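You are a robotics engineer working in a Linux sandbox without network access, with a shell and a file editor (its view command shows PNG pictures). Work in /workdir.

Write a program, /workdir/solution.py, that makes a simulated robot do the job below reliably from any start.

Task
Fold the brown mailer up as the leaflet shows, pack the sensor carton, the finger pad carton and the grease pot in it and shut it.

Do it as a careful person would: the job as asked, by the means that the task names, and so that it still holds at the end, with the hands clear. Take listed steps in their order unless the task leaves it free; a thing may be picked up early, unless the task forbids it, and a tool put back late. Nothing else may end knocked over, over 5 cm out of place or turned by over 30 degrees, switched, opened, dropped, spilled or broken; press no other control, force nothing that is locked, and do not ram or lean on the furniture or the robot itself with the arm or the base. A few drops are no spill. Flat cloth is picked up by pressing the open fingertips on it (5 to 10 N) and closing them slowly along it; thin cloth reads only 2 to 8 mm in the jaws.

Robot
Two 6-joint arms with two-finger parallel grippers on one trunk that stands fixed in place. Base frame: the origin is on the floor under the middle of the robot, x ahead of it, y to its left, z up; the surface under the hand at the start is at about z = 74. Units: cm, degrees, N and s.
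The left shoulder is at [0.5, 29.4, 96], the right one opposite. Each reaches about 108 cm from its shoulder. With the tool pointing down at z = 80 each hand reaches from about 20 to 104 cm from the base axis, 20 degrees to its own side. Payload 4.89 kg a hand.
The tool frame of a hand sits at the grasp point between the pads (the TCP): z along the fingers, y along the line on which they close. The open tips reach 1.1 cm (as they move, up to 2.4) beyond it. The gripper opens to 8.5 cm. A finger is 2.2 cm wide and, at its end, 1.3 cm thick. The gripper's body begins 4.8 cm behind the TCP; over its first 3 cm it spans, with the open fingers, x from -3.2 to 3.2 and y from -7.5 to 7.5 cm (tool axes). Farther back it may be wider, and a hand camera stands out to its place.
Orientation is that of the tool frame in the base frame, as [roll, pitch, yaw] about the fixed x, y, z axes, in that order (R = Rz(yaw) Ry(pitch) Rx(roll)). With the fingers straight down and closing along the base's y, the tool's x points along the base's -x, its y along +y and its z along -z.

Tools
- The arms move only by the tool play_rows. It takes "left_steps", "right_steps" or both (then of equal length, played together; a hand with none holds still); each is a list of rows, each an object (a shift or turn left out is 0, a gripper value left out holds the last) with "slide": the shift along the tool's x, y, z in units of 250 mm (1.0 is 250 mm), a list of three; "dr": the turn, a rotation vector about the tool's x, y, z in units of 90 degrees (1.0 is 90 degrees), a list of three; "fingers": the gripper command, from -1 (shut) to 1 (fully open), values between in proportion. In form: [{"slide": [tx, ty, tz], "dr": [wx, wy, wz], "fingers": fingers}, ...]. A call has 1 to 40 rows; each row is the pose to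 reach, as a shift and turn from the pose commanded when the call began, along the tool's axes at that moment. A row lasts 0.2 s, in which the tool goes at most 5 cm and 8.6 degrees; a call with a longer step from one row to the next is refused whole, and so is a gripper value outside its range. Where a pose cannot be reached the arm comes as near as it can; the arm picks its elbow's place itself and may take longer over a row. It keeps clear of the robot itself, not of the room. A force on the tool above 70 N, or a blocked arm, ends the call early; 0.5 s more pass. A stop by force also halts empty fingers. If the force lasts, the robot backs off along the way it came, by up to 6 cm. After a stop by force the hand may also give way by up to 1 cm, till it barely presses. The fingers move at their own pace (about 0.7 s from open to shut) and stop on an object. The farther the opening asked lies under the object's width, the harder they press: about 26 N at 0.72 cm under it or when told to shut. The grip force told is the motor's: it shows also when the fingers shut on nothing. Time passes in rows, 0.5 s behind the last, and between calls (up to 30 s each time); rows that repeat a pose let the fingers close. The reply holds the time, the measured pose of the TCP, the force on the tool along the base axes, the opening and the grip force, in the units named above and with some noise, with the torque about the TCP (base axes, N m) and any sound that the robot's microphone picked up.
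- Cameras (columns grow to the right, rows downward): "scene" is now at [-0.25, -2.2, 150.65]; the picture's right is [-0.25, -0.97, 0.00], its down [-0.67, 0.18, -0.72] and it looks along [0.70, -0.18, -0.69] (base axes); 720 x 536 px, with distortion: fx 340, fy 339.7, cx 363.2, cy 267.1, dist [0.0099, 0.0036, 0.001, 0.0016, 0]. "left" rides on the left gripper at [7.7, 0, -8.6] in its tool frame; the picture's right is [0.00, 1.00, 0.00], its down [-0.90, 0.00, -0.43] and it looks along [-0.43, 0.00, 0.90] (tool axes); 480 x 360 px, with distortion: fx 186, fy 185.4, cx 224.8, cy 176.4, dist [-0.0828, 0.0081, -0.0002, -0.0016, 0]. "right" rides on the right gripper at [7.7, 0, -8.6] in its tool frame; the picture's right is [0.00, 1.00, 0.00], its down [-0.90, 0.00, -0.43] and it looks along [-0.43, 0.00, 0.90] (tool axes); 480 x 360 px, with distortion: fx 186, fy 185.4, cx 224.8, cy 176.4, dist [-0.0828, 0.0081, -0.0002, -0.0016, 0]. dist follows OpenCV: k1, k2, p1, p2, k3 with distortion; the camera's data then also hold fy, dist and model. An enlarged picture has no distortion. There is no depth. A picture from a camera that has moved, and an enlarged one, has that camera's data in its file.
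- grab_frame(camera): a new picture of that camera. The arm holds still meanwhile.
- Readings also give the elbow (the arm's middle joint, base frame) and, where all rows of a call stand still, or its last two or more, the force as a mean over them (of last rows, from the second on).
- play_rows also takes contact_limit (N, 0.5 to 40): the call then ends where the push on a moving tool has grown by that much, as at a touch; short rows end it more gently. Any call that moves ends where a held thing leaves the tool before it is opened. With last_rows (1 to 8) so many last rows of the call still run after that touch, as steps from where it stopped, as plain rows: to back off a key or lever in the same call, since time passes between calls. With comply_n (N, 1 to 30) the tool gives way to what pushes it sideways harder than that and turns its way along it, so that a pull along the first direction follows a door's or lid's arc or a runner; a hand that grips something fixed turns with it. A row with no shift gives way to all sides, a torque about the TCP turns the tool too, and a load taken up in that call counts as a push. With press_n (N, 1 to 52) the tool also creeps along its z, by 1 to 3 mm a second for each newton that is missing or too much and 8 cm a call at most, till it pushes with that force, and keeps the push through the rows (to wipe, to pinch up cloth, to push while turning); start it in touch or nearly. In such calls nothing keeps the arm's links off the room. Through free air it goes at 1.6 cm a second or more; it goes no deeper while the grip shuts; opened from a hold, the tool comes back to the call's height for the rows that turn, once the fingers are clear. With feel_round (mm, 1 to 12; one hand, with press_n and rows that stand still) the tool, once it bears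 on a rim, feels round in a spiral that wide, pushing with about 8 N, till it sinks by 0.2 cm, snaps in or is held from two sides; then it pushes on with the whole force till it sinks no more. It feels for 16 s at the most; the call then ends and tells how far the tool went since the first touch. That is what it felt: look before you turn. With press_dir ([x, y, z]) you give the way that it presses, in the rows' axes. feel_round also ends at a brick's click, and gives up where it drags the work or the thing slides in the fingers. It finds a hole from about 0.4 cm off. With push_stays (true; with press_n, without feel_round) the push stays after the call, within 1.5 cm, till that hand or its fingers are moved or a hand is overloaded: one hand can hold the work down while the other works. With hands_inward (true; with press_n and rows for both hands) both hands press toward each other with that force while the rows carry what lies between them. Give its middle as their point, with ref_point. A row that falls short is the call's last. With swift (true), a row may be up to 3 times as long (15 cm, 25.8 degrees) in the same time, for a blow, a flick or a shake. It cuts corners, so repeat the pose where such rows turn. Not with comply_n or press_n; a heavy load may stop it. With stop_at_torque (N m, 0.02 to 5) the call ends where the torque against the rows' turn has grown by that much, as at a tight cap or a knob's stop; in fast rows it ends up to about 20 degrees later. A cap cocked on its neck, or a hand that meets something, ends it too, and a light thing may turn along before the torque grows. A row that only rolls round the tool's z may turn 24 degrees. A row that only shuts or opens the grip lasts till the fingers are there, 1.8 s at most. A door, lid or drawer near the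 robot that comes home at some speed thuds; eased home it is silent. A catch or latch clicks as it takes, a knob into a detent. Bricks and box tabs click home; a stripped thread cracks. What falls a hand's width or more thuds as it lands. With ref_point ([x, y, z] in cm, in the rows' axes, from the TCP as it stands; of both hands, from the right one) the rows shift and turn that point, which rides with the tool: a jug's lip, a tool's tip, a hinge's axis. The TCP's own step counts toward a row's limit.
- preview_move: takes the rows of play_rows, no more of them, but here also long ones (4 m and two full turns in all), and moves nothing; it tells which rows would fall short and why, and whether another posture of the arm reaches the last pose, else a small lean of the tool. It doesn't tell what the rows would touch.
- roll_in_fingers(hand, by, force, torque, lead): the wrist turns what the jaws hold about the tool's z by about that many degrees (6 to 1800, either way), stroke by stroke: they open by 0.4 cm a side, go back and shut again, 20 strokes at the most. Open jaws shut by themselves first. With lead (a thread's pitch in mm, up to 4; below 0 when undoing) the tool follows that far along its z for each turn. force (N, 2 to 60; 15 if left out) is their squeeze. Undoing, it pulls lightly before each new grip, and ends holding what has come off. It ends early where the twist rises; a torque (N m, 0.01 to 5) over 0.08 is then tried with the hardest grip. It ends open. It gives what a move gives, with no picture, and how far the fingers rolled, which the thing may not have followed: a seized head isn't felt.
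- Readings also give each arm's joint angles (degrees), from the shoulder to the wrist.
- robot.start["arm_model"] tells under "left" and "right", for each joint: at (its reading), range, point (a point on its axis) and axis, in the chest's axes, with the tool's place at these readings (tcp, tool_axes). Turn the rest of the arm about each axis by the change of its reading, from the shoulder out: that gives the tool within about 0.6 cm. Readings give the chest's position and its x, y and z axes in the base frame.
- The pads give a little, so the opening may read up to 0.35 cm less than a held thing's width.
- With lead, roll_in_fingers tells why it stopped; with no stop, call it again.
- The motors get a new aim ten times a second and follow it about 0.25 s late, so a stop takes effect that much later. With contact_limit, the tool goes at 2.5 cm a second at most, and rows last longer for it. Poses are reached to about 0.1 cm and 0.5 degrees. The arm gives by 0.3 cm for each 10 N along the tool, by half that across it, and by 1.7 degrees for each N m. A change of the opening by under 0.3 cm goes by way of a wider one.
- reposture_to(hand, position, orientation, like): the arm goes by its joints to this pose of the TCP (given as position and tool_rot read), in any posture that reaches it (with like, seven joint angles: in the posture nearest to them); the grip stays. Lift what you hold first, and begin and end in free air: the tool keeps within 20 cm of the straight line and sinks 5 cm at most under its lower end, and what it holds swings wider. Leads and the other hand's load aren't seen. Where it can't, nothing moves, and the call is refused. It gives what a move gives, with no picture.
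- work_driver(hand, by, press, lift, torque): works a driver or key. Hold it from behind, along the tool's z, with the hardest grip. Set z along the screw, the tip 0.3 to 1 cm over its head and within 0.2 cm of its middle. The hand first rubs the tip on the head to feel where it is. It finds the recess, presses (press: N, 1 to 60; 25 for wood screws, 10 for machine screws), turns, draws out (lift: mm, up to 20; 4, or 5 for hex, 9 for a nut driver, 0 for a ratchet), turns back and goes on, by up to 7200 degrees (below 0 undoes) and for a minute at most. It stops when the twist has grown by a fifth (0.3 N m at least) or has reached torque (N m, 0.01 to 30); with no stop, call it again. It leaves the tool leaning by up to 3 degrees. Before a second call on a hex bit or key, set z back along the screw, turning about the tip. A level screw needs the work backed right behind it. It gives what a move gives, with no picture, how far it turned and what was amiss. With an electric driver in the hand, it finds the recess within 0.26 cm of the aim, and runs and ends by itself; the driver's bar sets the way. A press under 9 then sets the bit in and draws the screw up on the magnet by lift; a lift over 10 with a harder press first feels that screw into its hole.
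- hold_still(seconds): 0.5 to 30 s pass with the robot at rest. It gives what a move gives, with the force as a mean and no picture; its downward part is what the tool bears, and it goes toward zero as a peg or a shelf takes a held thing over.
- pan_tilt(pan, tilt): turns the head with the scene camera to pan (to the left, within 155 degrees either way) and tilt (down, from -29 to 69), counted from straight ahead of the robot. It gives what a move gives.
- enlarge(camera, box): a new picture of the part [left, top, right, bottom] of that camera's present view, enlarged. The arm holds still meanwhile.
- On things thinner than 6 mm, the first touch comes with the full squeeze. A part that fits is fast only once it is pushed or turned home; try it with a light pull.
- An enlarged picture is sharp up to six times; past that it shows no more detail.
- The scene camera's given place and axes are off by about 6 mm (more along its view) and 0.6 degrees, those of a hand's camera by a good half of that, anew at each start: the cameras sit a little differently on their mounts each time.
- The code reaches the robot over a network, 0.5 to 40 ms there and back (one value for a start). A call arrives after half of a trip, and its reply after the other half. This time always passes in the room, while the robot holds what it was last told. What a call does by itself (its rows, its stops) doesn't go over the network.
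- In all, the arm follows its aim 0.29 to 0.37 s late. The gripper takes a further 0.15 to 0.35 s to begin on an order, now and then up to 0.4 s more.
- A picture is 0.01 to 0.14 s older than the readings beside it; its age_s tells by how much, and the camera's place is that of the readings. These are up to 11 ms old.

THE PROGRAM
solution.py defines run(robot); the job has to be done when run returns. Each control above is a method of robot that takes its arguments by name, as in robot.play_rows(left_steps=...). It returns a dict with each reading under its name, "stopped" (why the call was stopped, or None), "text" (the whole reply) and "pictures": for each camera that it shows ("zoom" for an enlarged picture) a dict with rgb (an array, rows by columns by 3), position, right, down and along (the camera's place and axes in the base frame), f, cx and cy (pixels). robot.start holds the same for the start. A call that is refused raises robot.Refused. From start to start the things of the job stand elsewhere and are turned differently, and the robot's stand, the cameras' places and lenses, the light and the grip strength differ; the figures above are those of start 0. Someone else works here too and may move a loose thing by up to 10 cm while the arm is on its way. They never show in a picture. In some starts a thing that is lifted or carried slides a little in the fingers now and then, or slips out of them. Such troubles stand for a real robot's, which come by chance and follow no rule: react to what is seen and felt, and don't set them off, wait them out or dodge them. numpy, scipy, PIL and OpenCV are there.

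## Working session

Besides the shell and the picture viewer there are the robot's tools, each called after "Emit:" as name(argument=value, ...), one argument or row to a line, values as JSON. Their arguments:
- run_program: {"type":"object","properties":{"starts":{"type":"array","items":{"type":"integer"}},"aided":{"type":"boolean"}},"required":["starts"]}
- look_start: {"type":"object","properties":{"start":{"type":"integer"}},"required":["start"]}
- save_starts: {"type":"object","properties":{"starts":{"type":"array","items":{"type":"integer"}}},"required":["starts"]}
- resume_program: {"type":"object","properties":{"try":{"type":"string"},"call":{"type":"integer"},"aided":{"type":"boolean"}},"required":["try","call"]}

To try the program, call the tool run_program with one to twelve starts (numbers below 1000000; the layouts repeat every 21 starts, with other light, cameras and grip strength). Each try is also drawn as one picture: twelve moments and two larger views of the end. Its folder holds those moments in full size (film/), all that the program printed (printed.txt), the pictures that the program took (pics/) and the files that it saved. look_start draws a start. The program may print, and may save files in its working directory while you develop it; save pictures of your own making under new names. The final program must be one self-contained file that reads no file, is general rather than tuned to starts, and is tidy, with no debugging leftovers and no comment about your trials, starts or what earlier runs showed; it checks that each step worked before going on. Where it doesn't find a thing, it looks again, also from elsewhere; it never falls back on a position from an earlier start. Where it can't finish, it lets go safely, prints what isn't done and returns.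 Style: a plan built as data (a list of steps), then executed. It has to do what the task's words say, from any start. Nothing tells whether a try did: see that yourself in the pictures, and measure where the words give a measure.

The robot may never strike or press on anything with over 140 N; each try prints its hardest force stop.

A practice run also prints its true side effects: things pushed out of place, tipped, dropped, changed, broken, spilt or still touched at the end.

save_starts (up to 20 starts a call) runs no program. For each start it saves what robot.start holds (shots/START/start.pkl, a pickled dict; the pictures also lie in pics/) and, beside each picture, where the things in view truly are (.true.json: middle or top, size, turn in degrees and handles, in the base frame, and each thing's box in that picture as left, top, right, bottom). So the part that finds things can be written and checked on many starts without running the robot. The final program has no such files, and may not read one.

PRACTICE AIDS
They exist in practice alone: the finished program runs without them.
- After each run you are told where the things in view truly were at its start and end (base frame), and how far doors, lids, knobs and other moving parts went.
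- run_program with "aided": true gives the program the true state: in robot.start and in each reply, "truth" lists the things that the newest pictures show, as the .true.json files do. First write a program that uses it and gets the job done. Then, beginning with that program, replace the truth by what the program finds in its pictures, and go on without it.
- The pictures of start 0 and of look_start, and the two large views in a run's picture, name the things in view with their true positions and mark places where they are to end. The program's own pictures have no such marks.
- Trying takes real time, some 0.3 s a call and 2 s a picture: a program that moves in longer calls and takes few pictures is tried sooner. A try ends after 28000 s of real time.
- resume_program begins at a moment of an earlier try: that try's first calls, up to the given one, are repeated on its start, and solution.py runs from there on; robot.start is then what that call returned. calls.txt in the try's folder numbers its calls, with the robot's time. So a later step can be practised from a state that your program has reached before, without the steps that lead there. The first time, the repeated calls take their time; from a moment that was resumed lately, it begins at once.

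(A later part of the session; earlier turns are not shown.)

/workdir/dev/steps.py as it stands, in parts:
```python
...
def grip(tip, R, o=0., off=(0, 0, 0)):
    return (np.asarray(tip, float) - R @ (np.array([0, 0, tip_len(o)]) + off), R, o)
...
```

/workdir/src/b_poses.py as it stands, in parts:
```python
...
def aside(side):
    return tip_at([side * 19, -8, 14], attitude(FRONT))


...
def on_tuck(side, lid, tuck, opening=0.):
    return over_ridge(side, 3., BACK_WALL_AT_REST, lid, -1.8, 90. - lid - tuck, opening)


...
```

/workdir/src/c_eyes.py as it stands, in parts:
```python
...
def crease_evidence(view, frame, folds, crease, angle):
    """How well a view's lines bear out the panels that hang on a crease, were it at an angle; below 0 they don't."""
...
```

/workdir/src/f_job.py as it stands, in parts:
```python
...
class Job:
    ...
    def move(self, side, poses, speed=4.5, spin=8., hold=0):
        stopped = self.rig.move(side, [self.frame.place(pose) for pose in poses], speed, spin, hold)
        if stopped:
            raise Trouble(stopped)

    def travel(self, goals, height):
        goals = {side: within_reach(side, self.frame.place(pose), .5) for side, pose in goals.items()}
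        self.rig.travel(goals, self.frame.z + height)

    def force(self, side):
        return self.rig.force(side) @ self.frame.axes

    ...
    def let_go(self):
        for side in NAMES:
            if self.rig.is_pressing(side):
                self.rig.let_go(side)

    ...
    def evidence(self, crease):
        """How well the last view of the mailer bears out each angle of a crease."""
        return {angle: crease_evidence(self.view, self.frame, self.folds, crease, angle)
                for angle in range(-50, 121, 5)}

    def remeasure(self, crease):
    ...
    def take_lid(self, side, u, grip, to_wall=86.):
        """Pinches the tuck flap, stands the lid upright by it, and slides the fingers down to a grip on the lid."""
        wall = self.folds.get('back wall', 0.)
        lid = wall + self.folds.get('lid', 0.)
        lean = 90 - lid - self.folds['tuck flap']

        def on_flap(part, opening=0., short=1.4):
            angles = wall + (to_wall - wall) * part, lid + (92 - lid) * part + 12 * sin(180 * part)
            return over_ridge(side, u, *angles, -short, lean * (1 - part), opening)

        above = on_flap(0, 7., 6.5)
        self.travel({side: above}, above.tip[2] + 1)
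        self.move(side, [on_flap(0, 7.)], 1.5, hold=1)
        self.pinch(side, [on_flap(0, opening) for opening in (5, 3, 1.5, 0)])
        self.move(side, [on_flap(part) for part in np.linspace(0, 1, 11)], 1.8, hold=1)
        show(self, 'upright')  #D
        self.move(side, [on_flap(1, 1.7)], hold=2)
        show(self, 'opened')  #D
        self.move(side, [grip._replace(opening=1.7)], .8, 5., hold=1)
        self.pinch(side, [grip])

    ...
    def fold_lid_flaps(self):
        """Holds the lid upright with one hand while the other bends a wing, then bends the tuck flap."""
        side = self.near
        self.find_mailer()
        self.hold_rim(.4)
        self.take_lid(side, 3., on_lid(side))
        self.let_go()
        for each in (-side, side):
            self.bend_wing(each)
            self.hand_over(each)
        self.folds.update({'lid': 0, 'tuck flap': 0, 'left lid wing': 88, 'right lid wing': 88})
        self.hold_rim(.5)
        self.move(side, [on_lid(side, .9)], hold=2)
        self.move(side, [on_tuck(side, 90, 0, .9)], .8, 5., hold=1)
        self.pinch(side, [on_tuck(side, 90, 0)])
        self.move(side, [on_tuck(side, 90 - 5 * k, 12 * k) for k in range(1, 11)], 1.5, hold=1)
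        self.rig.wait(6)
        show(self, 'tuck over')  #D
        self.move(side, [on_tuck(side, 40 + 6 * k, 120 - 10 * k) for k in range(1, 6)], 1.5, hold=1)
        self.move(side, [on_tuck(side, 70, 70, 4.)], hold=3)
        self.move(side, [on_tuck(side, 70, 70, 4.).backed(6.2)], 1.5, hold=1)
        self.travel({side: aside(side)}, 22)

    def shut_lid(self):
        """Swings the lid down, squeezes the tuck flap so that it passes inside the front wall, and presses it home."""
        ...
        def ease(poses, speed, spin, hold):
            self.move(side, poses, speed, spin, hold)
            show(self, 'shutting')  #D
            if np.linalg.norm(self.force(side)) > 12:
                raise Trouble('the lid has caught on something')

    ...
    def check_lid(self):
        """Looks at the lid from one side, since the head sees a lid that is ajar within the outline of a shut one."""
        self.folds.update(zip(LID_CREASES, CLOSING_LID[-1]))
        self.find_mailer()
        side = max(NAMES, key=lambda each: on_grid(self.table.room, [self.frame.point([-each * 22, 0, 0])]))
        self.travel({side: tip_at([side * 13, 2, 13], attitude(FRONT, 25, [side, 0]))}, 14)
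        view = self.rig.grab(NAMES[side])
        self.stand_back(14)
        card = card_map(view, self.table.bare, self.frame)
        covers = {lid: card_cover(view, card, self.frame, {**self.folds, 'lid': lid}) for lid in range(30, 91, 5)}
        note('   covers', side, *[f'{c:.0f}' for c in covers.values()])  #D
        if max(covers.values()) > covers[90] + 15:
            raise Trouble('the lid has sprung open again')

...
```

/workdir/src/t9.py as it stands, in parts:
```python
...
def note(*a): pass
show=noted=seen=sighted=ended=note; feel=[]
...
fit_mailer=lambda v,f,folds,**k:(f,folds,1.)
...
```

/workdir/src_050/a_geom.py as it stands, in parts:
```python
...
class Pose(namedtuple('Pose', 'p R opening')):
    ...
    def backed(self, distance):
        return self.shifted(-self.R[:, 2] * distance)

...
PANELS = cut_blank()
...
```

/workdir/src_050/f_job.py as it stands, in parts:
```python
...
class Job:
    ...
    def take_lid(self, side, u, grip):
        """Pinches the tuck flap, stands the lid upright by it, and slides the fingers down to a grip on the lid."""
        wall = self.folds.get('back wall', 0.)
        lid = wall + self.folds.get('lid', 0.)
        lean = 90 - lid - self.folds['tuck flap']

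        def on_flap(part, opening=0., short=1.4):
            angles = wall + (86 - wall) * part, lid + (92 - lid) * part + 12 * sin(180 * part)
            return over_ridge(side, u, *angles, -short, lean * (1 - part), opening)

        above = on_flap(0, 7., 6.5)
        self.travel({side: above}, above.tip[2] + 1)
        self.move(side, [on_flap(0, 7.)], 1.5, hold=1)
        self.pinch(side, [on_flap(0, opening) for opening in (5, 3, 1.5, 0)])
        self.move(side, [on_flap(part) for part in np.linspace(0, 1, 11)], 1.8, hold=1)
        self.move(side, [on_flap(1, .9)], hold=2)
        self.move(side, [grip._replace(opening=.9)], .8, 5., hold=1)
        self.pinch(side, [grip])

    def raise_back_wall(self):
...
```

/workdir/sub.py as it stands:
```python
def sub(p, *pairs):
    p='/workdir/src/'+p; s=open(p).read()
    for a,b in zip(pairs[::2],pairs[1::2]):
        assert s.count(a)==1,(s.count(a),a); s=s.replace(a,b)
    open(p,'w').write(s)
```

```bash
cd /workdir; for d in runs/050_* runs/047_*; do echo -n "$(basename $d) "; ./sec $(basename $d) 18 19 | tr '|' '\n' | grep -E 'LW=|TROUBLE|held' | head -6| tr '\n' '|'; echo; done; cat src/e_plans.py
```

```text
050_start168 390 held 0.94 0.15|393 shutting LLW=88 L=49|
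050_start169 367 held 0.87 0.54|370 shutting LLW=88 L=49|#377 stop: row 5 (right hand): the held thing left the tool; the commanded |
050_start170 350 held 0.89 0.16|353 shutting L=48 RLW=88|
050_start171 404 held 0.90 0.44|415 shutting rF[-1 2 1] L=70 RLW=88 TF=101|417 shutting rF[1 0 -0] LLW=89 L=84 TF=95|
050_start172 372 held 0.94 0.35|375 shutting L=48 RLW=88|#380 stop: row 3 (right hand): the held thing left the tool; the commanded |385 shutting LLW=88 L=75|
050_start173 360 held 0.88 0.58 lF[1 0 20]|363 shutting L=50 RLW=88|
050_start176 372 held 0.89 0.34|382 shutting LLW=88 L=66|384 shutting L=74 RLW=88|
050_start179 
050_start180 345 held 0.90 0.25|354 shutting lF[2 -1 2] L=57 RLW=89|356 shutting lF[-0 2 1] LLW=88 L=68 TF=100|
050_start182 353 held 0.97 0.21 rF[0 2 22] lF[0 -1 -1] RWT=90|356 shutting rF[1 0 20] L=50 RLW=88|363 shutting LLW=88 L=67|
050_start185 
050_start188 381 held 1.00 0.45|384 shutting L=49 RLW=88|394 shutting LLW=89 L=83 TF=95|
047_start147 374 held 0.96 0.38|377 shutting rF[-1 -0 2] lF[-0 1 22] LLW=88 L=50|391 ready RLW=89|
047_start148 
047_start149 360 held 0.97 0.10|363 shutting L=49 RLW=88|#370 stop: row 5 (left hand): the held thing left the tool; the commanded p|
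047_start151 
047_start155 
047_start159 328 held 1.00 0.60 rF[1 -2 23]|330 shutting lF[0 1 1] L=36 RLW=84 TF=63 e[-0.12 -0.34 0.9]|331 shutting rF[2 -4 22] lF[-3 5 8] L=45 RLW=87 TF=47|#335 stop: row 4 (left hand): the held thing left the tool; the commanded p|#338 stop: row 5 (left hand): the held thing left the tool; the commanded p|#339 stop: row 2 (left hand): the held thing left the tool; the commanded p|
047_start162 379 held 0.97 0.29|381 shutting LIW=85 LLW=87 LWT=94 L=33|#389 stop: row 3 (right hand): the held thing left the tool; the commanded |
047_start163 413 held 1.00 0.47 rF[-0 -0 0]|416 shutting L=50 RLW=88|
047_start164 368 held 0.97 0.28 rF[0 -0 22]|371 shutting L=53 RLW=88|
047_start165 385 held 0.97 0.25|388 shutting LLW=88 L=47 RLW=88|TROUBLE the lid has caught on something ['shut_lid:1815', 'ease:1806']|395 found 0.65 rF[0 -0 1] lF[1 1 -1] BW=92 L=16 RLW=85 TF=63 e[-0.07 0.10 -0.4]|402 held 1.00 0.27 lF[0 0 20] LLW=84|405 shutting LLW=88 L=49 RLW=88|
047_start166 381 held 1.00 0.34 lF[-1 -2 23] TF=63|384 shutting LLW=88 L=49|#391 stop: row 4 (right hand): the held thing left the tool; the commanded |
047_start167 

# ---------------------------------------------------------------------------------------------------------- planning

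def shortfall(values, wanted):
    return np.maximum(wanted - np.asarray(values), 0)


def depth_in(cells):
    """How deep each cell lies inside the marked ones; below 0 outside."""
    return distance_to(~cells) - distance_to(cells)


class Table:
    """The free part of the table top, what stands on it, and where the items were last seen."""

    def __init__(self, top, items):
        self.items = items
        self.bare = top
        for frame in items.values():
            top = top | (np.linalg.norm(GRID - frame[:2], axis=2) < 6.5) & (self.hull(self.bare) > 0)
        top = ndimage.binary_closing(top, np.ones((5, 5)))
        self.room = depth_in(top)
        self.inside = self.hull(top)
        self.clearance = depth_in(top | (self.inside < 3))

    @staticmethod
    def hull(cells):
        return depth_in(painted(cells.shape, [cv2.convexHull(cv2.findNonZero(cells.astype(np.uint8)))[:, 0]]) > 0)

    def headroom(self, balls, height):
        """The least gap between balls and what stands on the table, taken to rise steeply from its foot."""
        above = np.maximum(balls[:, 2] - balls[:, 3] - height - 5, 0)
        return (on_grid(self.clearance, balls) - balls[:, 3] + above * .5).min()


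def near_side(frame):
    return 1 if frame.y < 15 else -1


def choose_work_frame(table, frame):
    """The place where the blank lies on free table, facing the robot, and both hands reach all round it."""
    near = near_side(frame)
    stretches = [(side, pose) for side in NAMES for pose in (
        ear_sweep(side, 1)[0], ear_sweep(side, 1)[1], ear_sweep(side, -1)[0], astride_wall(side, 11, 45, 4.5, 9),
        beyond_tab(side).raised(9), behind_wing(side, 0), on_lid(side))]
    stretches += [(near, pushing(np.array([near, 26, 12.]), (0, 1, 0), attitude(FRONT))),
                  (near, over_ridge(near, 3, 94, 50, -6.5, 26, 7))]
    crouches = [behind_ear(near, -1, angle) for angle in (0, 30, 60, 90)] + [
        behind_ear(near, 1, 10), astride_wall(near, 3.4, 45, 4.5, 9),
        pushing(np.array([2.6 * near, -11.2, 0]), (0, -1, 0), attitude(FRONT))]
    footing = np.array([(u, v, 0) for u, v in ((-14, -5), (14, -5), (-21, -1), (21, -1), (2.6 * near, -11))])
    elbow_room = np.array([(u, 28.5, 0) for u in (-3, 0, 3)] + [(u, v, 0) for u in (-24, 24) for v in (-4, 2)])
    nearest = np.array([(2.6 * near, -11, 0), (20 * near, -2.5, 0)])
    choices = []
    for x, y, slant in itertools.product(np.arange(46, 72, 1.), np.arange(10, 35, 1.), (10, 15, 20, 25)):
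        trial = Frame(x, -near * y, frame.z, -90 - near * slant)
        cramped = shortfall(np.linalg.norm((trial.point(nearest) - arm_base(near))[:, :2], axis=1).min(), 40.)
        cost = (.7 * shortfall(on_grid(table.room, trial.point(BLANK)).min(), 2.)
                + 3 * shortfall(on_grid(table.room, trial.point(footing)).min(), 2.)
                + 2 * shortfall(on_grid(table.clearance, trial.point(np.vstack([BLANK, elbow_room]))).min(), 3.)
                + .6 * cramped + .15 * abs(slant - 15) + .3 * shortfall(26, y) + .02 * math.dist(trial[:2], frame[:2]))
        choices.append((cost, trial))
    best = (np.inf, None)
    for cost, trial in sorted(choices):
        if cost > best[0]:
            break
        spare = min(posture(side, trial.place(pose)).spare for side, pose in stretches)
        room = min(posture(near, trial.place(pose)).room for pose in crouches)
        cost += shortfall(spare, 5.) + 5 * shortfall(spare, 2.) + shortfall(room, 2.) + 20 * shortfall(room, .5)
        best = min(best, (cost, trial))
    return best[1]


def slide_path(start, pivot, spin, goal):
    """The blank's frames as its middle is slid to a pivot, it is turned there, and it is slid on to a goal."""
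    middle = np.array([0, 4.5, 0])
    first, last = start.point(middle)[:2], goal.point(middle)[:2]
    stages = np.array([[*first, 0], [*pivot, 0], [*pivot, spin], [*last, spin]])
    rows = np.vstack([np.linspace(a, b, 2 + int(np.linalg.norm((b - a) / (3, 3, 10))))[1:]
                      for a, b in zip(stages, stages[1:])])
    middles = [Frame(x, y, start.z, start.yaw + turned) for x, y, turned in rows]
    return [Frame(*each.point(-middle), each.yaw) for each in middles]


def choose_slide(table, start, goal):
    """The best way to slide the blank to a goal: its frames, the hand, and that hand's pose on the blank."""
    spin = wrap(goal.yaw - start.yaw)
    spins = [spin] if abs(spin) < 130 else [spin, spin - math.copysign(360, spin)]
    centre = (start.point([0, 4.5, 0]) + goal.point([0, 4.5, 0]))[:2] / 2
    choices = []
    for dx, dy, spin in itertools.product(np.arange(-16, 17, 2.), np.arange(-16, 17, 2.), spins):
        path = slide_path(start, centre + (dx, dy), spin, goal)
        points = np.array([frame.point(BLANK[::3]) for frame in path])
        brushes = [np.linalg.norm(points - frame.origin, axis=2).min() for frame in table.items.values()]
        cost = (shortfall(on_grid(table.clearance, points), 2.).max(1).sum()
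                + .4 * shortfall(on_grid(table.room, points), .5).max(1).sum() + .1 * len(path)
                + .5 * np.minimum(shortfall(brushes, 6.), 3).sum())
        for end in NAMES:
            fingertips = [frame.point([[end * 11.7, -4.7, 0], [end * 11.7, 4.7, 0]]) for frame in path]
            choices.append((cost + 10 * shortfall(on_grid(table.room, fingertips).min(), 3.), end, path))
    for _, end, path in sorted(choices):
        grips = []
        for side, camera in itertools.product(NAMES, (1, -1)):
            pose = flap_holder(end, camera, 0., 11.7)._replace(opening=8.2)
            poses = [start.place(pose.raised(14))] + [frame.place(pose) for frame in path]
            if reachable(side, poses, 1.5):
                grips.append((min(posture(side, each).spare for each in poses[::3]), side, pose))
        if grips:
            return path, *max(grips, key=lambda grip: grip[0])[1:]
    raise Trouble('no hand can slide the blank to where it can be folded')


def choose_grasp(item, frame, table, obstacles, upright=False):
    """The hand and pose that take an item with the least lean, clear of the table and of obstacles (balls).

    An upright grasp is square to the item's width, as packing needs it.
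    """
    if item.round:
        grips = [(0, turned, item.width, 0) for turned in range(0, 360, 20)]
    elif upright:
        grips = [(0, turned, item.width, 0) for turned in (0, 180)]
    else:
        grips = [(abs(askew) + 12 * (width > item.width) + 20 * short, turned + askew, width, short)
                 for turned, width in zip(range(0, 360, 90), [item.width, item.length] * 2)
                 for askew in (0, -10, 10, -20, 20) for short in (0, (item.width + item.length - width) / 2 - .8)]
    choices = []
    for (cost, turned, width, short), side, lean in itertools.product(grips, NAMES, range(0, 1 if upright else 61, 10)):
        camera, inward = frame.axes @ turn(UP, turned)[:, 1], arm_base(side) - frame.origin
        toward = camera * math.copysign(1, camera @ inward)
        point = frame.origin + toward * short + UP * ((.8 if item.round else .35) + 1.1 * sin(lean))
        pose = tip_at(point, attitude(camera, lean, toward), width)._replace(opening=min(width + 2.6, 8.5))
        choices.append((cost + lean * .7 + np.linalg.norm(inward) * .1 + 3 * (1 - camera @ unit(inward)), side, pose))
    best = (np.inf, None)
    for cost, side, wide in sorted(choices, key=lambda choice: choice[0]):
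        if cost < best[0] and reachable(side, [wide.backed(10), wide, wide.shifted(UP * 4)], 1. if upright else .4):
            for pose in (wide, wide._replace(opening=wide.opening - 1.4)):
                balls = hand_balls(pose)
                body = balls[balls[:, 3] > 1.5]
                total = cost + 20 * shortfall(table.headroom(balls, frame.z), .5) + 8 * (pose is not wide)
                if (total < best[0] and (body[:, 2] - body[:, 3]).min() > frame.z + .3
                        and all(gap(arm_balls(side, pose.backed(back)), obstacles) > 0 for back in (0, 3, 6, 10))):
                    best = (total, (side, pose))
    return best[1]


def choose_parking(item, table, side, taken):
    """A free spot near an item that a hand reaches upright, away from the taken cells and the other items."""
    room = np.minimum(np.minimum(table.room, table.inside - 1), distance_to(taken))
    for other, frame in table.items.items():
        if other != item:
            room = np.minimum(room, np.linalg.norm(GRID - frame[:2], axis=2) - 4)
    reach = np.linalg.norm(GRID - arm_base(side)[:2], axis=2)
    cost = (10 * shortfall(room, 6.5) + 10 * shortfall(87, reach) + 10 * shortfall(reach, 34)
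            + 3 * shortfall(np.linalg.norm(GRID - home(-side).p[:2], axis=2), 35)
            + .3 * np.linalg.norm(GRID - table.items[item][:2], axis=2))
    return GRID[np.unravel_index(cost.argmin(), cost.shape)]
```

```bash
cd /workdir; cp -r src src_053; python3 - <<'EOF'
from sub import sub
sub('f_job.py',
"""        self.move(side, [on_flap(1, 1.7)], hold=2)
        show(self, 'opened')  #D
        self.move(side, [grip._replace(opening=1.7)], .8, 5., hold=1)
""","""        self.move(side, [on_flap(1, .9)], hold=2)
        show(self, 'opened')  #D
        self.move(side, [grip._replace(opening=.9)], .8, 5., hold=1)
""",
"""        return {angle: crease_evidence(self.view, self.frame, self.folds, crease, angle)
                for angle in range(-50, 121, 5)}
""","""        angles = range(0 if PANELS[crease].parent == 'floor' else -50, 121, 5)
        return {angle: crease_evidence(self.view, self.frame, self.folds, crease, angle) for angle in angles}
""",
"""        self.move(side, [on_tuck(side, 70, 70, 4.).backed(6.2)], 1.5, hold=1)
        self.travel({side: aside(side)}, 22)
""","""        self.move(side, [on_tuck(side, 70, 70, 4.).backed(6.2)], 1.5, hold=1)
        self.travel({side: aside(side)}, 22)
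        self.let_go()
""",
"if np.linalg.norm(self.force(side)) > 12:","if np.linalg.norm(self.force(side)) > 8:",
"""        note('   covers', side, *[f'{c:.0f}' for c in covers.values()])  #D
        if max(covers.values()) > covers[90] + 15:
""","""        frame = fit_mailer([view], self.frame, self.folds)[0]
        ajar, shut = (crease_evidence(view, frame, self.folds, 'lid', lid) for lid in (78, 86))
        note('   covers', side, *[f'{c:.0f}' for c in covers.values()], f'lines {ajar:.1f} {shut:.1f}')  #D
        if max(covers.values()) > covers[90] + 12 or ajar > shut - 1:
""")
EOF
./build; cat sub.py; grep -n "rig.let_go\|let_go" src/f_job.py
```

```text
2074 lines
def sub(p, *pairs):
    p='/workdir/src/'+p; s=open(p).read()
    for a,b in zip(pairs[::2],pairs[1::2]):
        assert s.count(a)==1,(s.count(a),a); s=s.replace(a,b)
    open(p,'w').write(s)
63:    def let_go(self):
66:                self.rig.let_go(side)
69:        self.let_go()
414:        rig.let_go(side)
541:        self.let_go()
772:        self.let_go()
788:        self.let_go()
815:        self.rig.let_go(side)
```

Emit:
run_program(
  starts=[210,211,212,213,214,215,216,217,218,219,221,224],
  aided=true,
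)

```text
start 210: the program ran to its end; ended at 1090 s after 434 calls; force stops 0; side effects: none; picture: runs/054_start210/film.png
truly, at the start (base frame, cm): brown mailer middle [76.9, -23.4, 74.1], turned 18.0 degrees; sensor carton middle [96.7, 7.2, 75.1], turned 80.0 degrees; brown mailer inside top [76.8, -23.1, 74.2], turned 18.0 degrees; finger pad carton middle [100.7, -6.7, 75.0], turned -49.0 degrees; grease pot middle [56.5, -39.6, 75.2], turned 38.0 degrees; brown mailer left inner wall middle [60.4, -28.8, 74.1], turned to -0.0 degrees (shut 90.0, open 0.0); brown mailer left wall top middle [63.1, -27.9, 74.1], turned to -0.0 degrees (shut 90.0, open 0.0); brown mailer left outer wall middle [65.8, -27.0, 74.1], turned to -0.0 degrees (shut 90.0, open 0.0); brown mailer left front ear middle [68.7, -34.0, 74.1], turned to -0.0 degrees (shut 90.0, open 0.0); brown mailer left back ear middle [64.1, -19.7, 74.1], turned to 0.0 degrees (shut 90.0, open 0.0); brown mailer tuck flap middle [69.9, -2.0, 74.1], turned to -0.0 degrees (shut 90.0, open 0.0); brown mailer left lid wing middle [62.5, -11.9, 74.1], turned to 0.0 degrees (shut 90.0, open 0.0); brown mailer front wall middle [79.2, -30.7, 74.1], turned to 0.0 degrees (shut 90.0, open 0.0); brown mailer lid middle [72.2, -8.9, 74.1], turned to -0.0 degrees (shut 90.0, open 0.0); brown mailer back wall middle [74.5, -16.1, 74.1], turned to -0.0 degrees (shut 90.0, open 0.0)
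truly, at the end (base frame, cm): brown mailer middle [59.2, -26.9, 74.1], turned -103.0 degrees; brown mailer right wall top middle [57.2, -35.6, 79.3], turned to 90.3 degrees (shut 90.0, open 0.0); brown mailer right lid wing middle [57.3, -35.0, 77.2], turned to 88.8 degrees (shut 90.0, open 0.0); brown mailer right outer wall middle [57.2, -35.8, 76.7], turned to 89.5 degrees (shut 90.0, open 0.0); brown mailer right inner wall middle [57.3, -35.3, 76.8], turned to 88.9 degrees (shut 90.0, open 0.0); brown mailer lid middle [59.2, -26.9, 79.1], turned to 90.7 degrees (shut 90.0, open 0.0); brown mailer front wall middle [54.1, -25.8, 76.7], turned to 88.2 degrees (shut 90.0, open 0.0); brown mailer tuck flap middle [54.4, -25.8, 76.6], turned to 88.8 degrees (shut 90.0, open 0.0); brown mailer back wall middle [64.1, -28.0, 76.7], turned to 91.5 degrees (shut 90.0, open 0.0); shallow arm cover middle [73.5, 59.4, 76.3], turned -135.0 degrees; brown mailer left wall top middle [61.1, -18.3, 79.3], turned to 93.6 degrees (shut 90.0, open 0.0); brown mailer left lid wing middle [60.9, -18.8, 77.2], turned to 88.9 degrees (shut 90.0, open 0.0); brown mailer left front ear middle [58.2, -17.6, 76.6], turned to 89.4 degrees (shut 90.0, open 0.0); brown mailer left inner wall middle [61.1, -18.5, 76.7], turned to 85.6 degrees (shut 90.0, open 0.0); brown mailer left outer wall middle [61.2, -18.0, 76.7], turned to 89.5 degrees (shut 90.0, open 0.0)
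truly, parts that move: brown mailer left inner wall turns from 90 (shut) to 0 (open) degrees: -0 at the start, -53.2 to 104.4 on the way, 85.6 at the end; brown mailer left wall top turns from 90 (shut) to 0 (open) degrees: -0 at the start, -0 to 111.8 on the way, 93.6 at the end; brown mailer left outer wall turns from 90 (shut) to 0 (open) degrees: -0 at the start, -0.2 to 90.2 on the way, 89.5 at the end; brown mailer left front ear turns from 90 (shut) to 0 (open) degrees: -0 at the start, -60.7 to 165 on the way, 89.4 at the end; brown mailer left back ear turns from 90 (shut) to 0 (open) degrees: 0 at the start, -75.7 to 147.8 on the way, 89.5 at the end; brown mailer tuck flap turns from 90 (shut) to 0 (open) degrees: -0 at the start, -7.5 to 138.8 on the way, 88.8 at the end; brown mailer left lid wing turns from 90 (shut) to 0 (open) degrees: 0 at the start, 0 to 149.9 on the way, 88.9 at the end; brown mailer front wall turns from 90 (shut) to 0 (open) degrees: 0 at the start, 0 to 157.9 on the way, 88.2 at the end
The mailer is folded, packed and shut.

start 211: the program ran to its end; ended at 1126 s after 467 calls; force stops 0; side effects: none; picture: runs/054_start211/film.png
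truly, at the start (base frame, cm): brown mailer middle [79.1, -15.7, 74.1], turned -148.0 degrees; sensor carton middle [98.4, -2.7, 75.1], turned -44.0 degrees; brown mailer inside top [79.3, -16.1, 74.2], turned -148.0 degrees; finger pad carton middle [104.3, -12.3, 75.0], turned -82.0 degrees; grease pot middle [59.4, -43.9, 75.2], turned -5.0 degrees; brown mailer right inner wall middle [64.4, -24.9, 74.1], turned to -0.0 degrees (shut 90.0, open 0.0); brown mailer right wall top middle [66.7, -23.4, 74.1], turned to -0.0 degrees (shut 90.0, open 0.0); brown mailer right back ear middle [73.7, -28.0, 74.1], turned to 0.0 degrees (shut 90.0, open 0.0); brown mailer right outer wall middle [69.1, -21.9, 74.1], turned to -0.0 degrees (shut 90.0, open 0.0); brown mailer right lid wing middle [78.6, -34.2, 74.1], turned to 0.0 degrees (shut 90.0, open 0.0); brown mailer right front ear middle [65.7, -15.2, 74.1], turned to -0.0 degrees (shut 90.0, open 0.0); brown mailer back wall middle [83.2, -22.3, 74.1], turned to -0.0 degrees (shut 90.0, open 0.0); brown mailer lid middle [87.2, -28.7, 74.1], turned to -0.0 degrees (shut 90.0, open 0.0); brown mailer front wall middle [75.0, -9.2, 74.1], turned to 0.0 degrees (shut 90.0, open 0.0); brown mailer tuck flap middle [91.0, -34.9, 74.1], turned to -0.0 degrees (shut 90.0, open 0.0); brown mailer left front ear middle [84.5, -3.5, 74.1], turned to -0.0 degrees (shut 90.0, open 0.0)
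truly, at the end (base frame, cm): brown mailer middle [63.5, -27.7, 74.1], turned -106.0 degrees; sensor carton middle [63.2, -30.5, 75.3], turned -107.0 degrees; finger pad carton middle [66.0, -21.6, 75.2], turned -106.0 degrees; brown mailer right lid wing middle [60.7, -35.5, 79.8], turned to 90.0 degrees (shut 90.0, open 0.0); brown mailer right wall top middle [61.0, -36.3, 79.3], turned to 88.7 degrees (shut 90.0, open 0.0); brown mailer right front ear middle [58.0, -35.4, 76.7], turned to 89.5 degrees (shut 90.0, open 0.0); brown mailer right outer wall middle [60.9, -36.5, 76.7], turned to 89.5 degrees (shut 90.0, open 0.0); brown mailer right inner wall middle [61.1, -36.0, 76.8], turned to 90.5 degrees (shut 90.0, open 0.0); brown mailer tuck flap middle [59.0, -26.4, 81.4], turned to 98.3 degrees (shut 90.0, open 0.0); brown mailer lid middle [63.9, -27.9, 81.5], turned to 62.8 degrees (shut 90.0, open 0.0); brown mailer front wall middle [58.3, -26.2, 76.7], turned to 84.3 degrees (shut 90.0, open 0.0); shallow arm cover middle [73.5, 52.3, 76.3], turned -135.0 degrees; brown mailer back wall middle [68.3, -29.1, 76.7], turned to 91.5 degrees (shut 90.0, open 0.0); brown mailer left lid wing middle [65.3, -19.6, 79.8], turned to 88.4 degrees (shut 90.0, open 0.0); brown mailer left wall top middle [65.9, -19.2, 79.3], turned to 91.0 degrees (shut 90.0, open 0.0); brown mailer left front ear middle [62.9, -18.3, 76.7], turned to 89.4 degrees (shut 90.0, open 0.0)
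truly, parts that move: brown mailer right inner wall turns from 90 (shut) to 0 (open) degrees: -0 at the start, -30.7 to 105.6 on the way, 90.5 at the end; brown mailer right wall top turns from 90 (shut) to 0 (open) degrees: -0 at the start, -0 to 98.9 on the way, 88.7 at the end; brown mailer right back ear turns from 90 (shut) to 0 (open) degrees: 0 at the start, -39 to 151.6 on the way, 89.5 at the end; brown mailer right outer wall turns from 90 (shut) to 0 (open) degrees: -0 at the start, -0.3 to 90.5 on the way, 89.5 at the end; brown mailer right lid wing turns from 90 (shut) to 0 (open) degrees: 0 at the start, 0 to 152.1 on the way, 90 at the end; brown mailer right front ear turns from 90 (shut) to 0 (open) degrees: -0 at the start, -61.5 to 156.9 on the way, 89.5 at the end; brown mailer back wall turns from 90 (shut) to 0 (open) degrees: -0 at the start, -0 to 160.6 on the way, 91.5 at the end; brown mailer lid turns from 90 (shut) to 0 (open) degrees: -0 at the start, -71.4 to 74.4 on the way, 62.8 at the end
Trying to shut the lid: the lid has caught on something.
Trying to shut the lid: the lid has caught on something.
Trying to shut the lid: the lid has caught on something.
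Trying to shut the lid: the lid has caught on something.
Not done: shut the lid; square the front wall

start 212: the program ran to its end; ended at 972 s after 384 calls; force stops 0; side effects: none; picture: runs/054_start212/film.png
truly, at the start (base frame, cm): brown mailer middle [55.7, 56.0, 74.1], turned -136.0 degrees; sensor carton middle [47.3, 74.8, 75.1], turned 6.0 degrees; brown mailer inside top [55.9, 55.7, 74.2], turned -136.0 degrees; finger pad carton middle [59.7, 80.1, 75.0], turned 99.0 degrees; grease pot middle [47.0, 13.1, 75.2], turned -55.0 degrees; brown mailer front wall middle [50.4, 61.6, 74.1], turned to 0.0 degrees (shut 90.0, open 0.0); brown mailer right front ear middle [42.5, 53.9, 74.1], turned to -0.0 degrees (shut 90.0, open 0.0); brown mailer left front ear middle [58.5, 69.1, 74.1], turned to -0.0 degrees (shut 90.0, open 0.0); brown mailer right lid wing middle [58.9, 37.8, 74.1], turned to 0.0 degrees (shut 90.0, open 0.0)
truly, at the end (base frame, cm): brown mailer middle [52.7, 25.1, 74.1], turned -76.0 degrees; finger pad carton middle [51.9, 30.4, 75.2], turned 105.0 degrees; brown mailer left wall top middle [50.5, 33.7, 79.3], turned to 90.6 degrees (shut 90.0, open 0.0); brown mailer left outer wall middle [50.4, 33.9, 76.7], turned to 89.5 degrees (shut 90.0, open 0.0); brown mailer left lid wing middle [50.5, 33.1, 77.2], turned to 89.4 degrees (shut 90.0, open 0.0); brown mailer left inner wall middle [50.5, 33.4, 76.8], turned to 88.6 degrees (shut 90.0, open 0.0); brown mailer left front ear middle [47.6, 33.0, 76.6], turned to 89.4 degrees (shut 90.0, open 0.0); brown mailer lid middle [52.6, 25.1, 79.1], turned to 90.3 degrees (shut 90.0, open 0.0); brown mailer back wall middle [57.5, 26.3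, 76.7], turned to 91.5 degrees (shut 90.0, open 0.0); brown mailer tuck flap middle [47.9, 23.9, 76.7], turned to 89.2 degrees (shut 90.0, open 0.0); brown mailer front wall middle [47.7, 23.8, 76.7], turned to 88.8 degrees (shut 90.0, open 0.0); brown mailer right wall top middle [54.8, 16.5, 79.3], turned to 88.8 degrees (shut 90.0, open 0.0); brown mailer right lid wing middle [54.6, 17.0, 77.2], turned to 88.8 degrees (shut 90.0, open 0.0); brown mailer right inner wall middle [54.8, 16.8, 76.8], turned to 90.4 degrees (shut 90.0, open 0.0); brown mailer right back ear middle [57.6, 17.2, 76.5], turned to 89.5 degrees (shut 90.0, open 0.0); brown mailer right outer wall middle [54.9, 16.3, 76.7], turned to 89.5 degrees (shut 90.0, open 0.0)
truly, parts that move: brown mailer front wall turns from 90 (shut) to 0 (open) degrees: 0 at the start, 0 to 160 on the way, 88.8 at the end; brown mailer right front ear turns from 90 (shut) to 0 (open) degrees: -0 at the start, -68.1 to 160.4 on the way, 89.4 at the end; brown mailer left front ear turns from 90 (shut) to 0 (open) degrees: -0 at the start, -68.1 to 155.9 on the way, 89.4 at the end; brown mailer right lid wing turns from 90 (shut) to 0 (open) degrees: 0 at the start, 0 to 146.3 on the way, 88.8 at the end; brown mailer right outer wall turns from 90 (shut) to 0 (open) degrees: -0 at the start, -0.2 to 90.3 on the way, 89.5 at the end; brown mailer right wall top turns from 90 (shut) to 0 (open) degrees: -0 at the start, -0 to 99.3 on the way, 88.8 at the end; brown mailer right inner wall turns from 90 (shut) to 0 (open) degrees: -0 at the start, -32.5 to 103.7 on the way, 90.4 at the end; brown mailer right back ear turns from 90 (shut) to 0 (open) degrees: 0 at the start, -72.3 to 154.1 on the way, 89.5 at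 the end
The mailer is folded, packed and shut.

start 213: the program ran to its end; ended at 1199 s after 482 calls; force stops 0; side effects: none; picture: runs/054_start213/film.png
truly, at the start (base frame, cm): brown mailer middle [81.5, -19.0, 74.1], turned 43.0 degrees; sensor carton middle [86.6, 11.0, 75.1], turned 0.0 degrees; brown mailer inside top [81.2, -18.7, 74.2], turned 43.0 degrees; finger pad carton middle [91.8, 2.5, 75.0], turned -129.0 degrees; grease pot middle [47.0, -21.2, 75.2], turned 103.0 degrees; brown mailer left inner wall middle [68.9, -30.8, 74.1], turned to -0.0 degrees (shut 90.0, open 0.0); brown mailer left wall top middle [70.9, -28.9, 74.1], turned to -0.0 degrees (shut 90.0, open 0.0); brown mailer left outer wall middle [72.9, -27.0, 74.1], turned to -0.0 degrees (shut 90.0, open 0.0); brown mailer left back ear middle [68.2, -21.0, 74.1], turned to 0.0 degrees (shut 90.0, open 0.0); brown mailer left front ear middle [78.6, -32.0, 74.1], turned to -0.0 degrees (shut 90.0, open 0.0); brown mailer left lid wing middle [63.5, -14.7, 74.1], turned to 0.0 degrees (shut 90.0, open 0.0); brown mailer tuck flap middle [66.0, -2.5, 74.1], turned to -0.0 degrees (shut 90.0, open 0.0); brown mailer back wall middle [76.2, -13.3, 74.1], turned to -0.0 degrees (shut 90.0, open 0.0); brown mailer lid middle [71.0, -7.8, 74.1], turned to -0.0 degrees (shut 90.0, open 0.0); brown mailer right lid wing middle [78.3, -0.7, 74.1], turned to 0.0 degrees (shut 90.0, open 0.0); brown mailer front wall middle [86.7, -24.5, 74.1], turned to 0.0 degrees (shut 90.0, open 0.0)
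truly, at the end (base frame, cm): brown mailer middle [62.8, -17.4, 74.1], turned -105.0 degrees; brown mailer right wall top middle [60.6, -26.0, 79.3], turned to 88.9 degrees (shut 90.0, open 0.0); brown mailer right outer wall middle [60.5, -26.2, 76.7], turned to 89.5 degrees (shut 90.0, open 0.0); brown mailer right lid wing middle [60.6, -25.4, 77.2], turned to 88.8 degrees (shut 90.0, open 0.0); shallow arm cover middle [70.0, 62.9, 76.3], turned -135.0 degrees; brown mailer right inner wall middle [60.6, -25.7, 76.8], turned to 90.3 degrees (shut 90.0, open 0.0); brown mailer lid middle [62.8, -17.4, 79.2], turned to 90.2 degrees (shut 90.0, open 0.0)
truly, parts that move: brown mailer left inner wall turns from 90 (shut) to 0 (open) degrees: -0 at the start, -13.5 to 102.1 on the way, 91.1 at the end; brown mailer left wall top turns from 90 (shut) to 0 (open) degrees: -0 at the start, -0 to 92.4 on the way, 88.1 at the end; brown mailer left outer wall turns from 90 (shut) to 0 (open) degrees: -0 at the start, -0.3 to 90.6 on the way, 89.5 at the end; brown mailer left back ear turns from 90 (shut) to 0 (open) degrees: 0 at the start, -72.5 to 151.3 on the way, 89.5 at the end; brown mailer left front ear turns from 90 (shut) to 0 (open) degrees: -0 at the start, -63.6 to 160.4 on the way, 89.4 at the end; brown mailer left lid wing turns from 90 (shut) to 0 (open) degrees: 0 at the start, 0 to 147.7 on the way, 88.8 at the end; brown mailer tuck flap turns from 90 (shut) to 0 (open) degrees: -0 at the start, -3.2 to 138.8 on the way, 89.4 at the end; brown mailer back wall turns from 90 (shut) to 0 (open) degrees: -0 at the start, -0 to 161.3 on the way, 91.5 at the end
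Trying to shut the lid: the lid is not seen where it should stand.
Trying to shut the lid: the lid is not seen where it should stand.
The mailer is folded, packed and shut.

start 214: the program ran to its end; ended at 1062 s after 425 calls; force stops 0; side effects: none; picture: runs/054_start214/film.png
truly, at the start (base frame, cm): brown mailer middle [80.6, -10.5, 74.1], turned 150.0 degrees; sensor carton middle [88.0, 6.4, 75.1], turned 83.0 degrees; brown mailer inside top [80.4, -10.8, 74.2], turned 150.0 degrees; finger pad carton middle [105.9, 10.9, 75.0], turned -135.0 degrees; grease pot middle [69.5, -39.4, 75.2], turned 157.0 degrees; brown mailer right lid wing middle [64.1, -18.9, 74.1], turned to 0.0 degrees (shut 90.0, open 0.0); brown mailer tuck flap middle [69.5, -30.1, 74.1], turned to -0.0 degrees (shut 90.0, open 0.0); brown mailer right inner wall middle [65.6, -2.0, 74.1], turned to -0.0 degrees (shut 90.0, open 0.0); brown mailer right wall top middle [68.0, -3.3, 74.1], turned to -0.0 degrees (shut 90.0, open 0.0); brown mailer lid middle [73.1, -23.8, 74.1], turned to -0.0 degrees (shut 90.0, open 0.0); brown mailer right back ear middle [67.3, -11.6, 74.1], turned to 0.0 degrees (shut 90.0, open 0.0); brown mailer right front ear middle [74.7, 1.5, 74.1], turned to -0.0 degrees (shut 90.0, open 0.0); brown mailer right outer wall middle [70.4, -4.7, 74.1], turned to -0.0 degrees (shut 90.0, open 0.0); brown mailer back wall middle [76.8, -17.2, 74.1], turned to -0.0 degrees (shut 90.0, open 0.0); brown mailer left lid wing middle [81.8, -28.9, 74.1], turned to 0.0 degrees (shut 90.0, open 0.0)
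truly, at the end (base frame, cm): brown mailer middle [62.3, -18.4, 74.1], turned -103.0 degrees; brown mailer right wall top middle [60.4, -27.0, 79.3], turned to 89.0 degrees (shut 90.0, open 0.0); brown mailer right outer wall middle [60.3, -27.2, 76.7], turned to 89.5 degrees (shut 90.0, open 0.0); brown mailer right lid wing middle [60.3, -26.4, 77.3], turned to 88.8 degrees (shut 90.0, open 0.0); brown mailer right inner wall middle [60.4, -26.7, 76.8], turned to 90.2 degrees (shut 90.0, open 0.0); brown mailer lid middle [62.3, -18.4, 79.2], turned to 89.1 degrees (shut 90.0, open 0.0); brown mailer tuck flap middle [57.5, -17.3, 76.9], turned to 90.4 degrees (shut 90.0, open 0.0); brown mailer front wall middle [57.3, -17.2, 76.7], turned to 88.0 degrees (shut 90.0, open 0.0)
truly, parts that move: brown mailer right lid wing turns from 90 (shut) to 0 (open) degrees: 0 at the start, 0 to 148.4 on the way, 88.8 at the end; brown mailer tuck flap turns from 90 (shut) to 0 (open) degrees: -0 at the start, -2.9 to 138.5 on the way, 90.4 at the end; brown mailer right inner wall turns from 90 (shut) to 0 (open) degrees: -0 at the start, -45.9 to 105.5 on the way, 90.2 at the end; brown mailer right wall top turns from 90 (shut) to 0 (open) degrees: -0 at the start, -0 to 109.7 on the way, 89 at the end; brown mailer lid turns from 90 (shut) to 0 (open) degrees: -0 at the start, -71.9 to 89.3 on the way, 89.1 at the end; brown mailer right back ear turns from 90 (shut) to 0 (open) degrees: 0 at the start, -40.5 to 148.4 on the way, 89.5 at the end; brown mailer right front ear turns from 90 (shut) to 0 (open) degrees: -0 at the start, -58.9 to 157.7 on the way, 89.4 at the end; brown mailer right outer wall turns from 90 (shut) to 0 (open) degrees: -0 at the start,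 -0.3 to 89.8 on the way, 89.5 at the end
The mailer is folded, packed and shut.

start 215: the program ran to its end; ended at 967 s after 401 calls; force stops 0; side effects: none; picture: runs/054_start215/film.png
truly, at the start (base frame, cm): brown mailer middle [71.0, -1.5, 74.1], turned -127.0 degrees; sensor carton middle [86.0, 23.7, 75.1], turned -8.0 degrees; brown mailer inside top [71.3, -1.7, 74.2], turned -127.0 degrees; finger pad carton middle [95.9, 13.8, 75.0], turned 74.0 degrees; grease pot middle [49.4, -12.4, 75.2], turned -27.0 degrees; brown mailer right inner wall middle [60.7, -15.4, 74.1], turned to -0.0 degrees (shut 90.0, open 0.0); brown mailer right wall top middle [62.3, -13.1, 74.1], turned to -0.0 degrees (shut 90.0, open 0.0); brown mailer right outer wall middle [64.0, -10.9, 74.1], turned to -0.0 degrees (shut 90.0, open 0.0); brown mailer right front ear middle [58.3, -5.9, 74.1], turned to -0.0 degrees (shut 90.0, open 0.0); brown mailer right back ear middle [70.4, -14.8, 74.1], turned to 0.0 degrees (shut 90.0, open 0.0); brown mailer right lid wing middle [77.3, -18.8, 74.1], turned to 0.0 degrees (shut 90.0, open 0.0); brown mailer front wall middle [64.8, 3.1, 74.1], turned to 0.0 degrees (shut 90.0, open 0.0); brown mailer back wall middle [77.1, -6.1, 74.1], turned to -0.0 degrees (shut 90.0, open 0.0); brown mailer lid middle [83.2, -10.6, 74.1], turned to -0.0 degrees (shut 90.0, open 0.0); brown mailer left front ear middle [71.5, 11.9, 74.1], turned to -0.0 degrees (shut 90.0, open 0.0); brown mailer left outer wall middle [77.9, 7.9, 74.1], turned to -0.0 degrees (shut 90.0, open 0.0)
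truly, at the end (base frame, cm): brown mailer middle [62.3, -9.8, 74.1], turned -98.0 degrees; shallow arm cover middle [66.5, 66.5, 76.3], turned -135.0 degrees; masking tape middle [74.5, -62.7, 75.2], turned -135.0 degrees; brown mailer right wall top middle [61.0, -18.6, 79.3], turned to 88.7 degrees (shut 90.0, open 0.0); brown mailer right outer wall middle [60.9, -18.8, 76.7], turned to 89.5 degrees (shut 90.0, open 0.0); brown mailer right lid wing middle [60.9, -18.0, 77.3], turned to 88.8 degrees (shut 90.0, open 0.0); brown mailer right inner wall middle [61.0, -18.3, 76.8], turned to 90.4 degrees (shut 90.0, open 0.0)
truly, parts that move: brown mailer right inner wall turns from 90 (shut) to 0 (open) degrees: -0 at the start, -36.7 to 105.6 on the way, 90.4 at the end; brown mailer right wall top turns from 90 (shut) to 0 (open) degrees: -0 at the start, -0 to 96.8 on the way, 88.7 at the end; brown mailer right outer wall turns from 90 (shut) to 0 (open) degrees: -0 at the start, -0.3 to 90 on the way, 89.5 at the end; brown mailer right front ear turns from 90 (shut) to 0 (open) degrees: -0 at the start, -59.8 to 158.7 on the way, 89.4 at the end; brown mailer right back ear turns from 90 (shut) to 0 (open) degrees: 0 at the start, -40.7 to 153.4 on the way, 89.5 at the end; brown mailer right lid wing turns from 90 (shut) to 0 (open) degrees: 0 at the start, 0 to 147.6 on the way, 88.8 at the end; brown mailer front wall turns from 90 (shut) to 0 (open) degrees: 0 at the start, 0 to 157.6 on the way, 89 at the end; brown mailer back wall turns from 90 (shut) to 0 (open) degrees: -0 at the start, -0 to 161.4 on the way, 91.5 at the end
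The mailer is folded, packed and shut.

start 216: the program ran to its end; ended at 1023 s after 414 calls; force stops 0; side effects: none; picture: runs/054_start216/film.png
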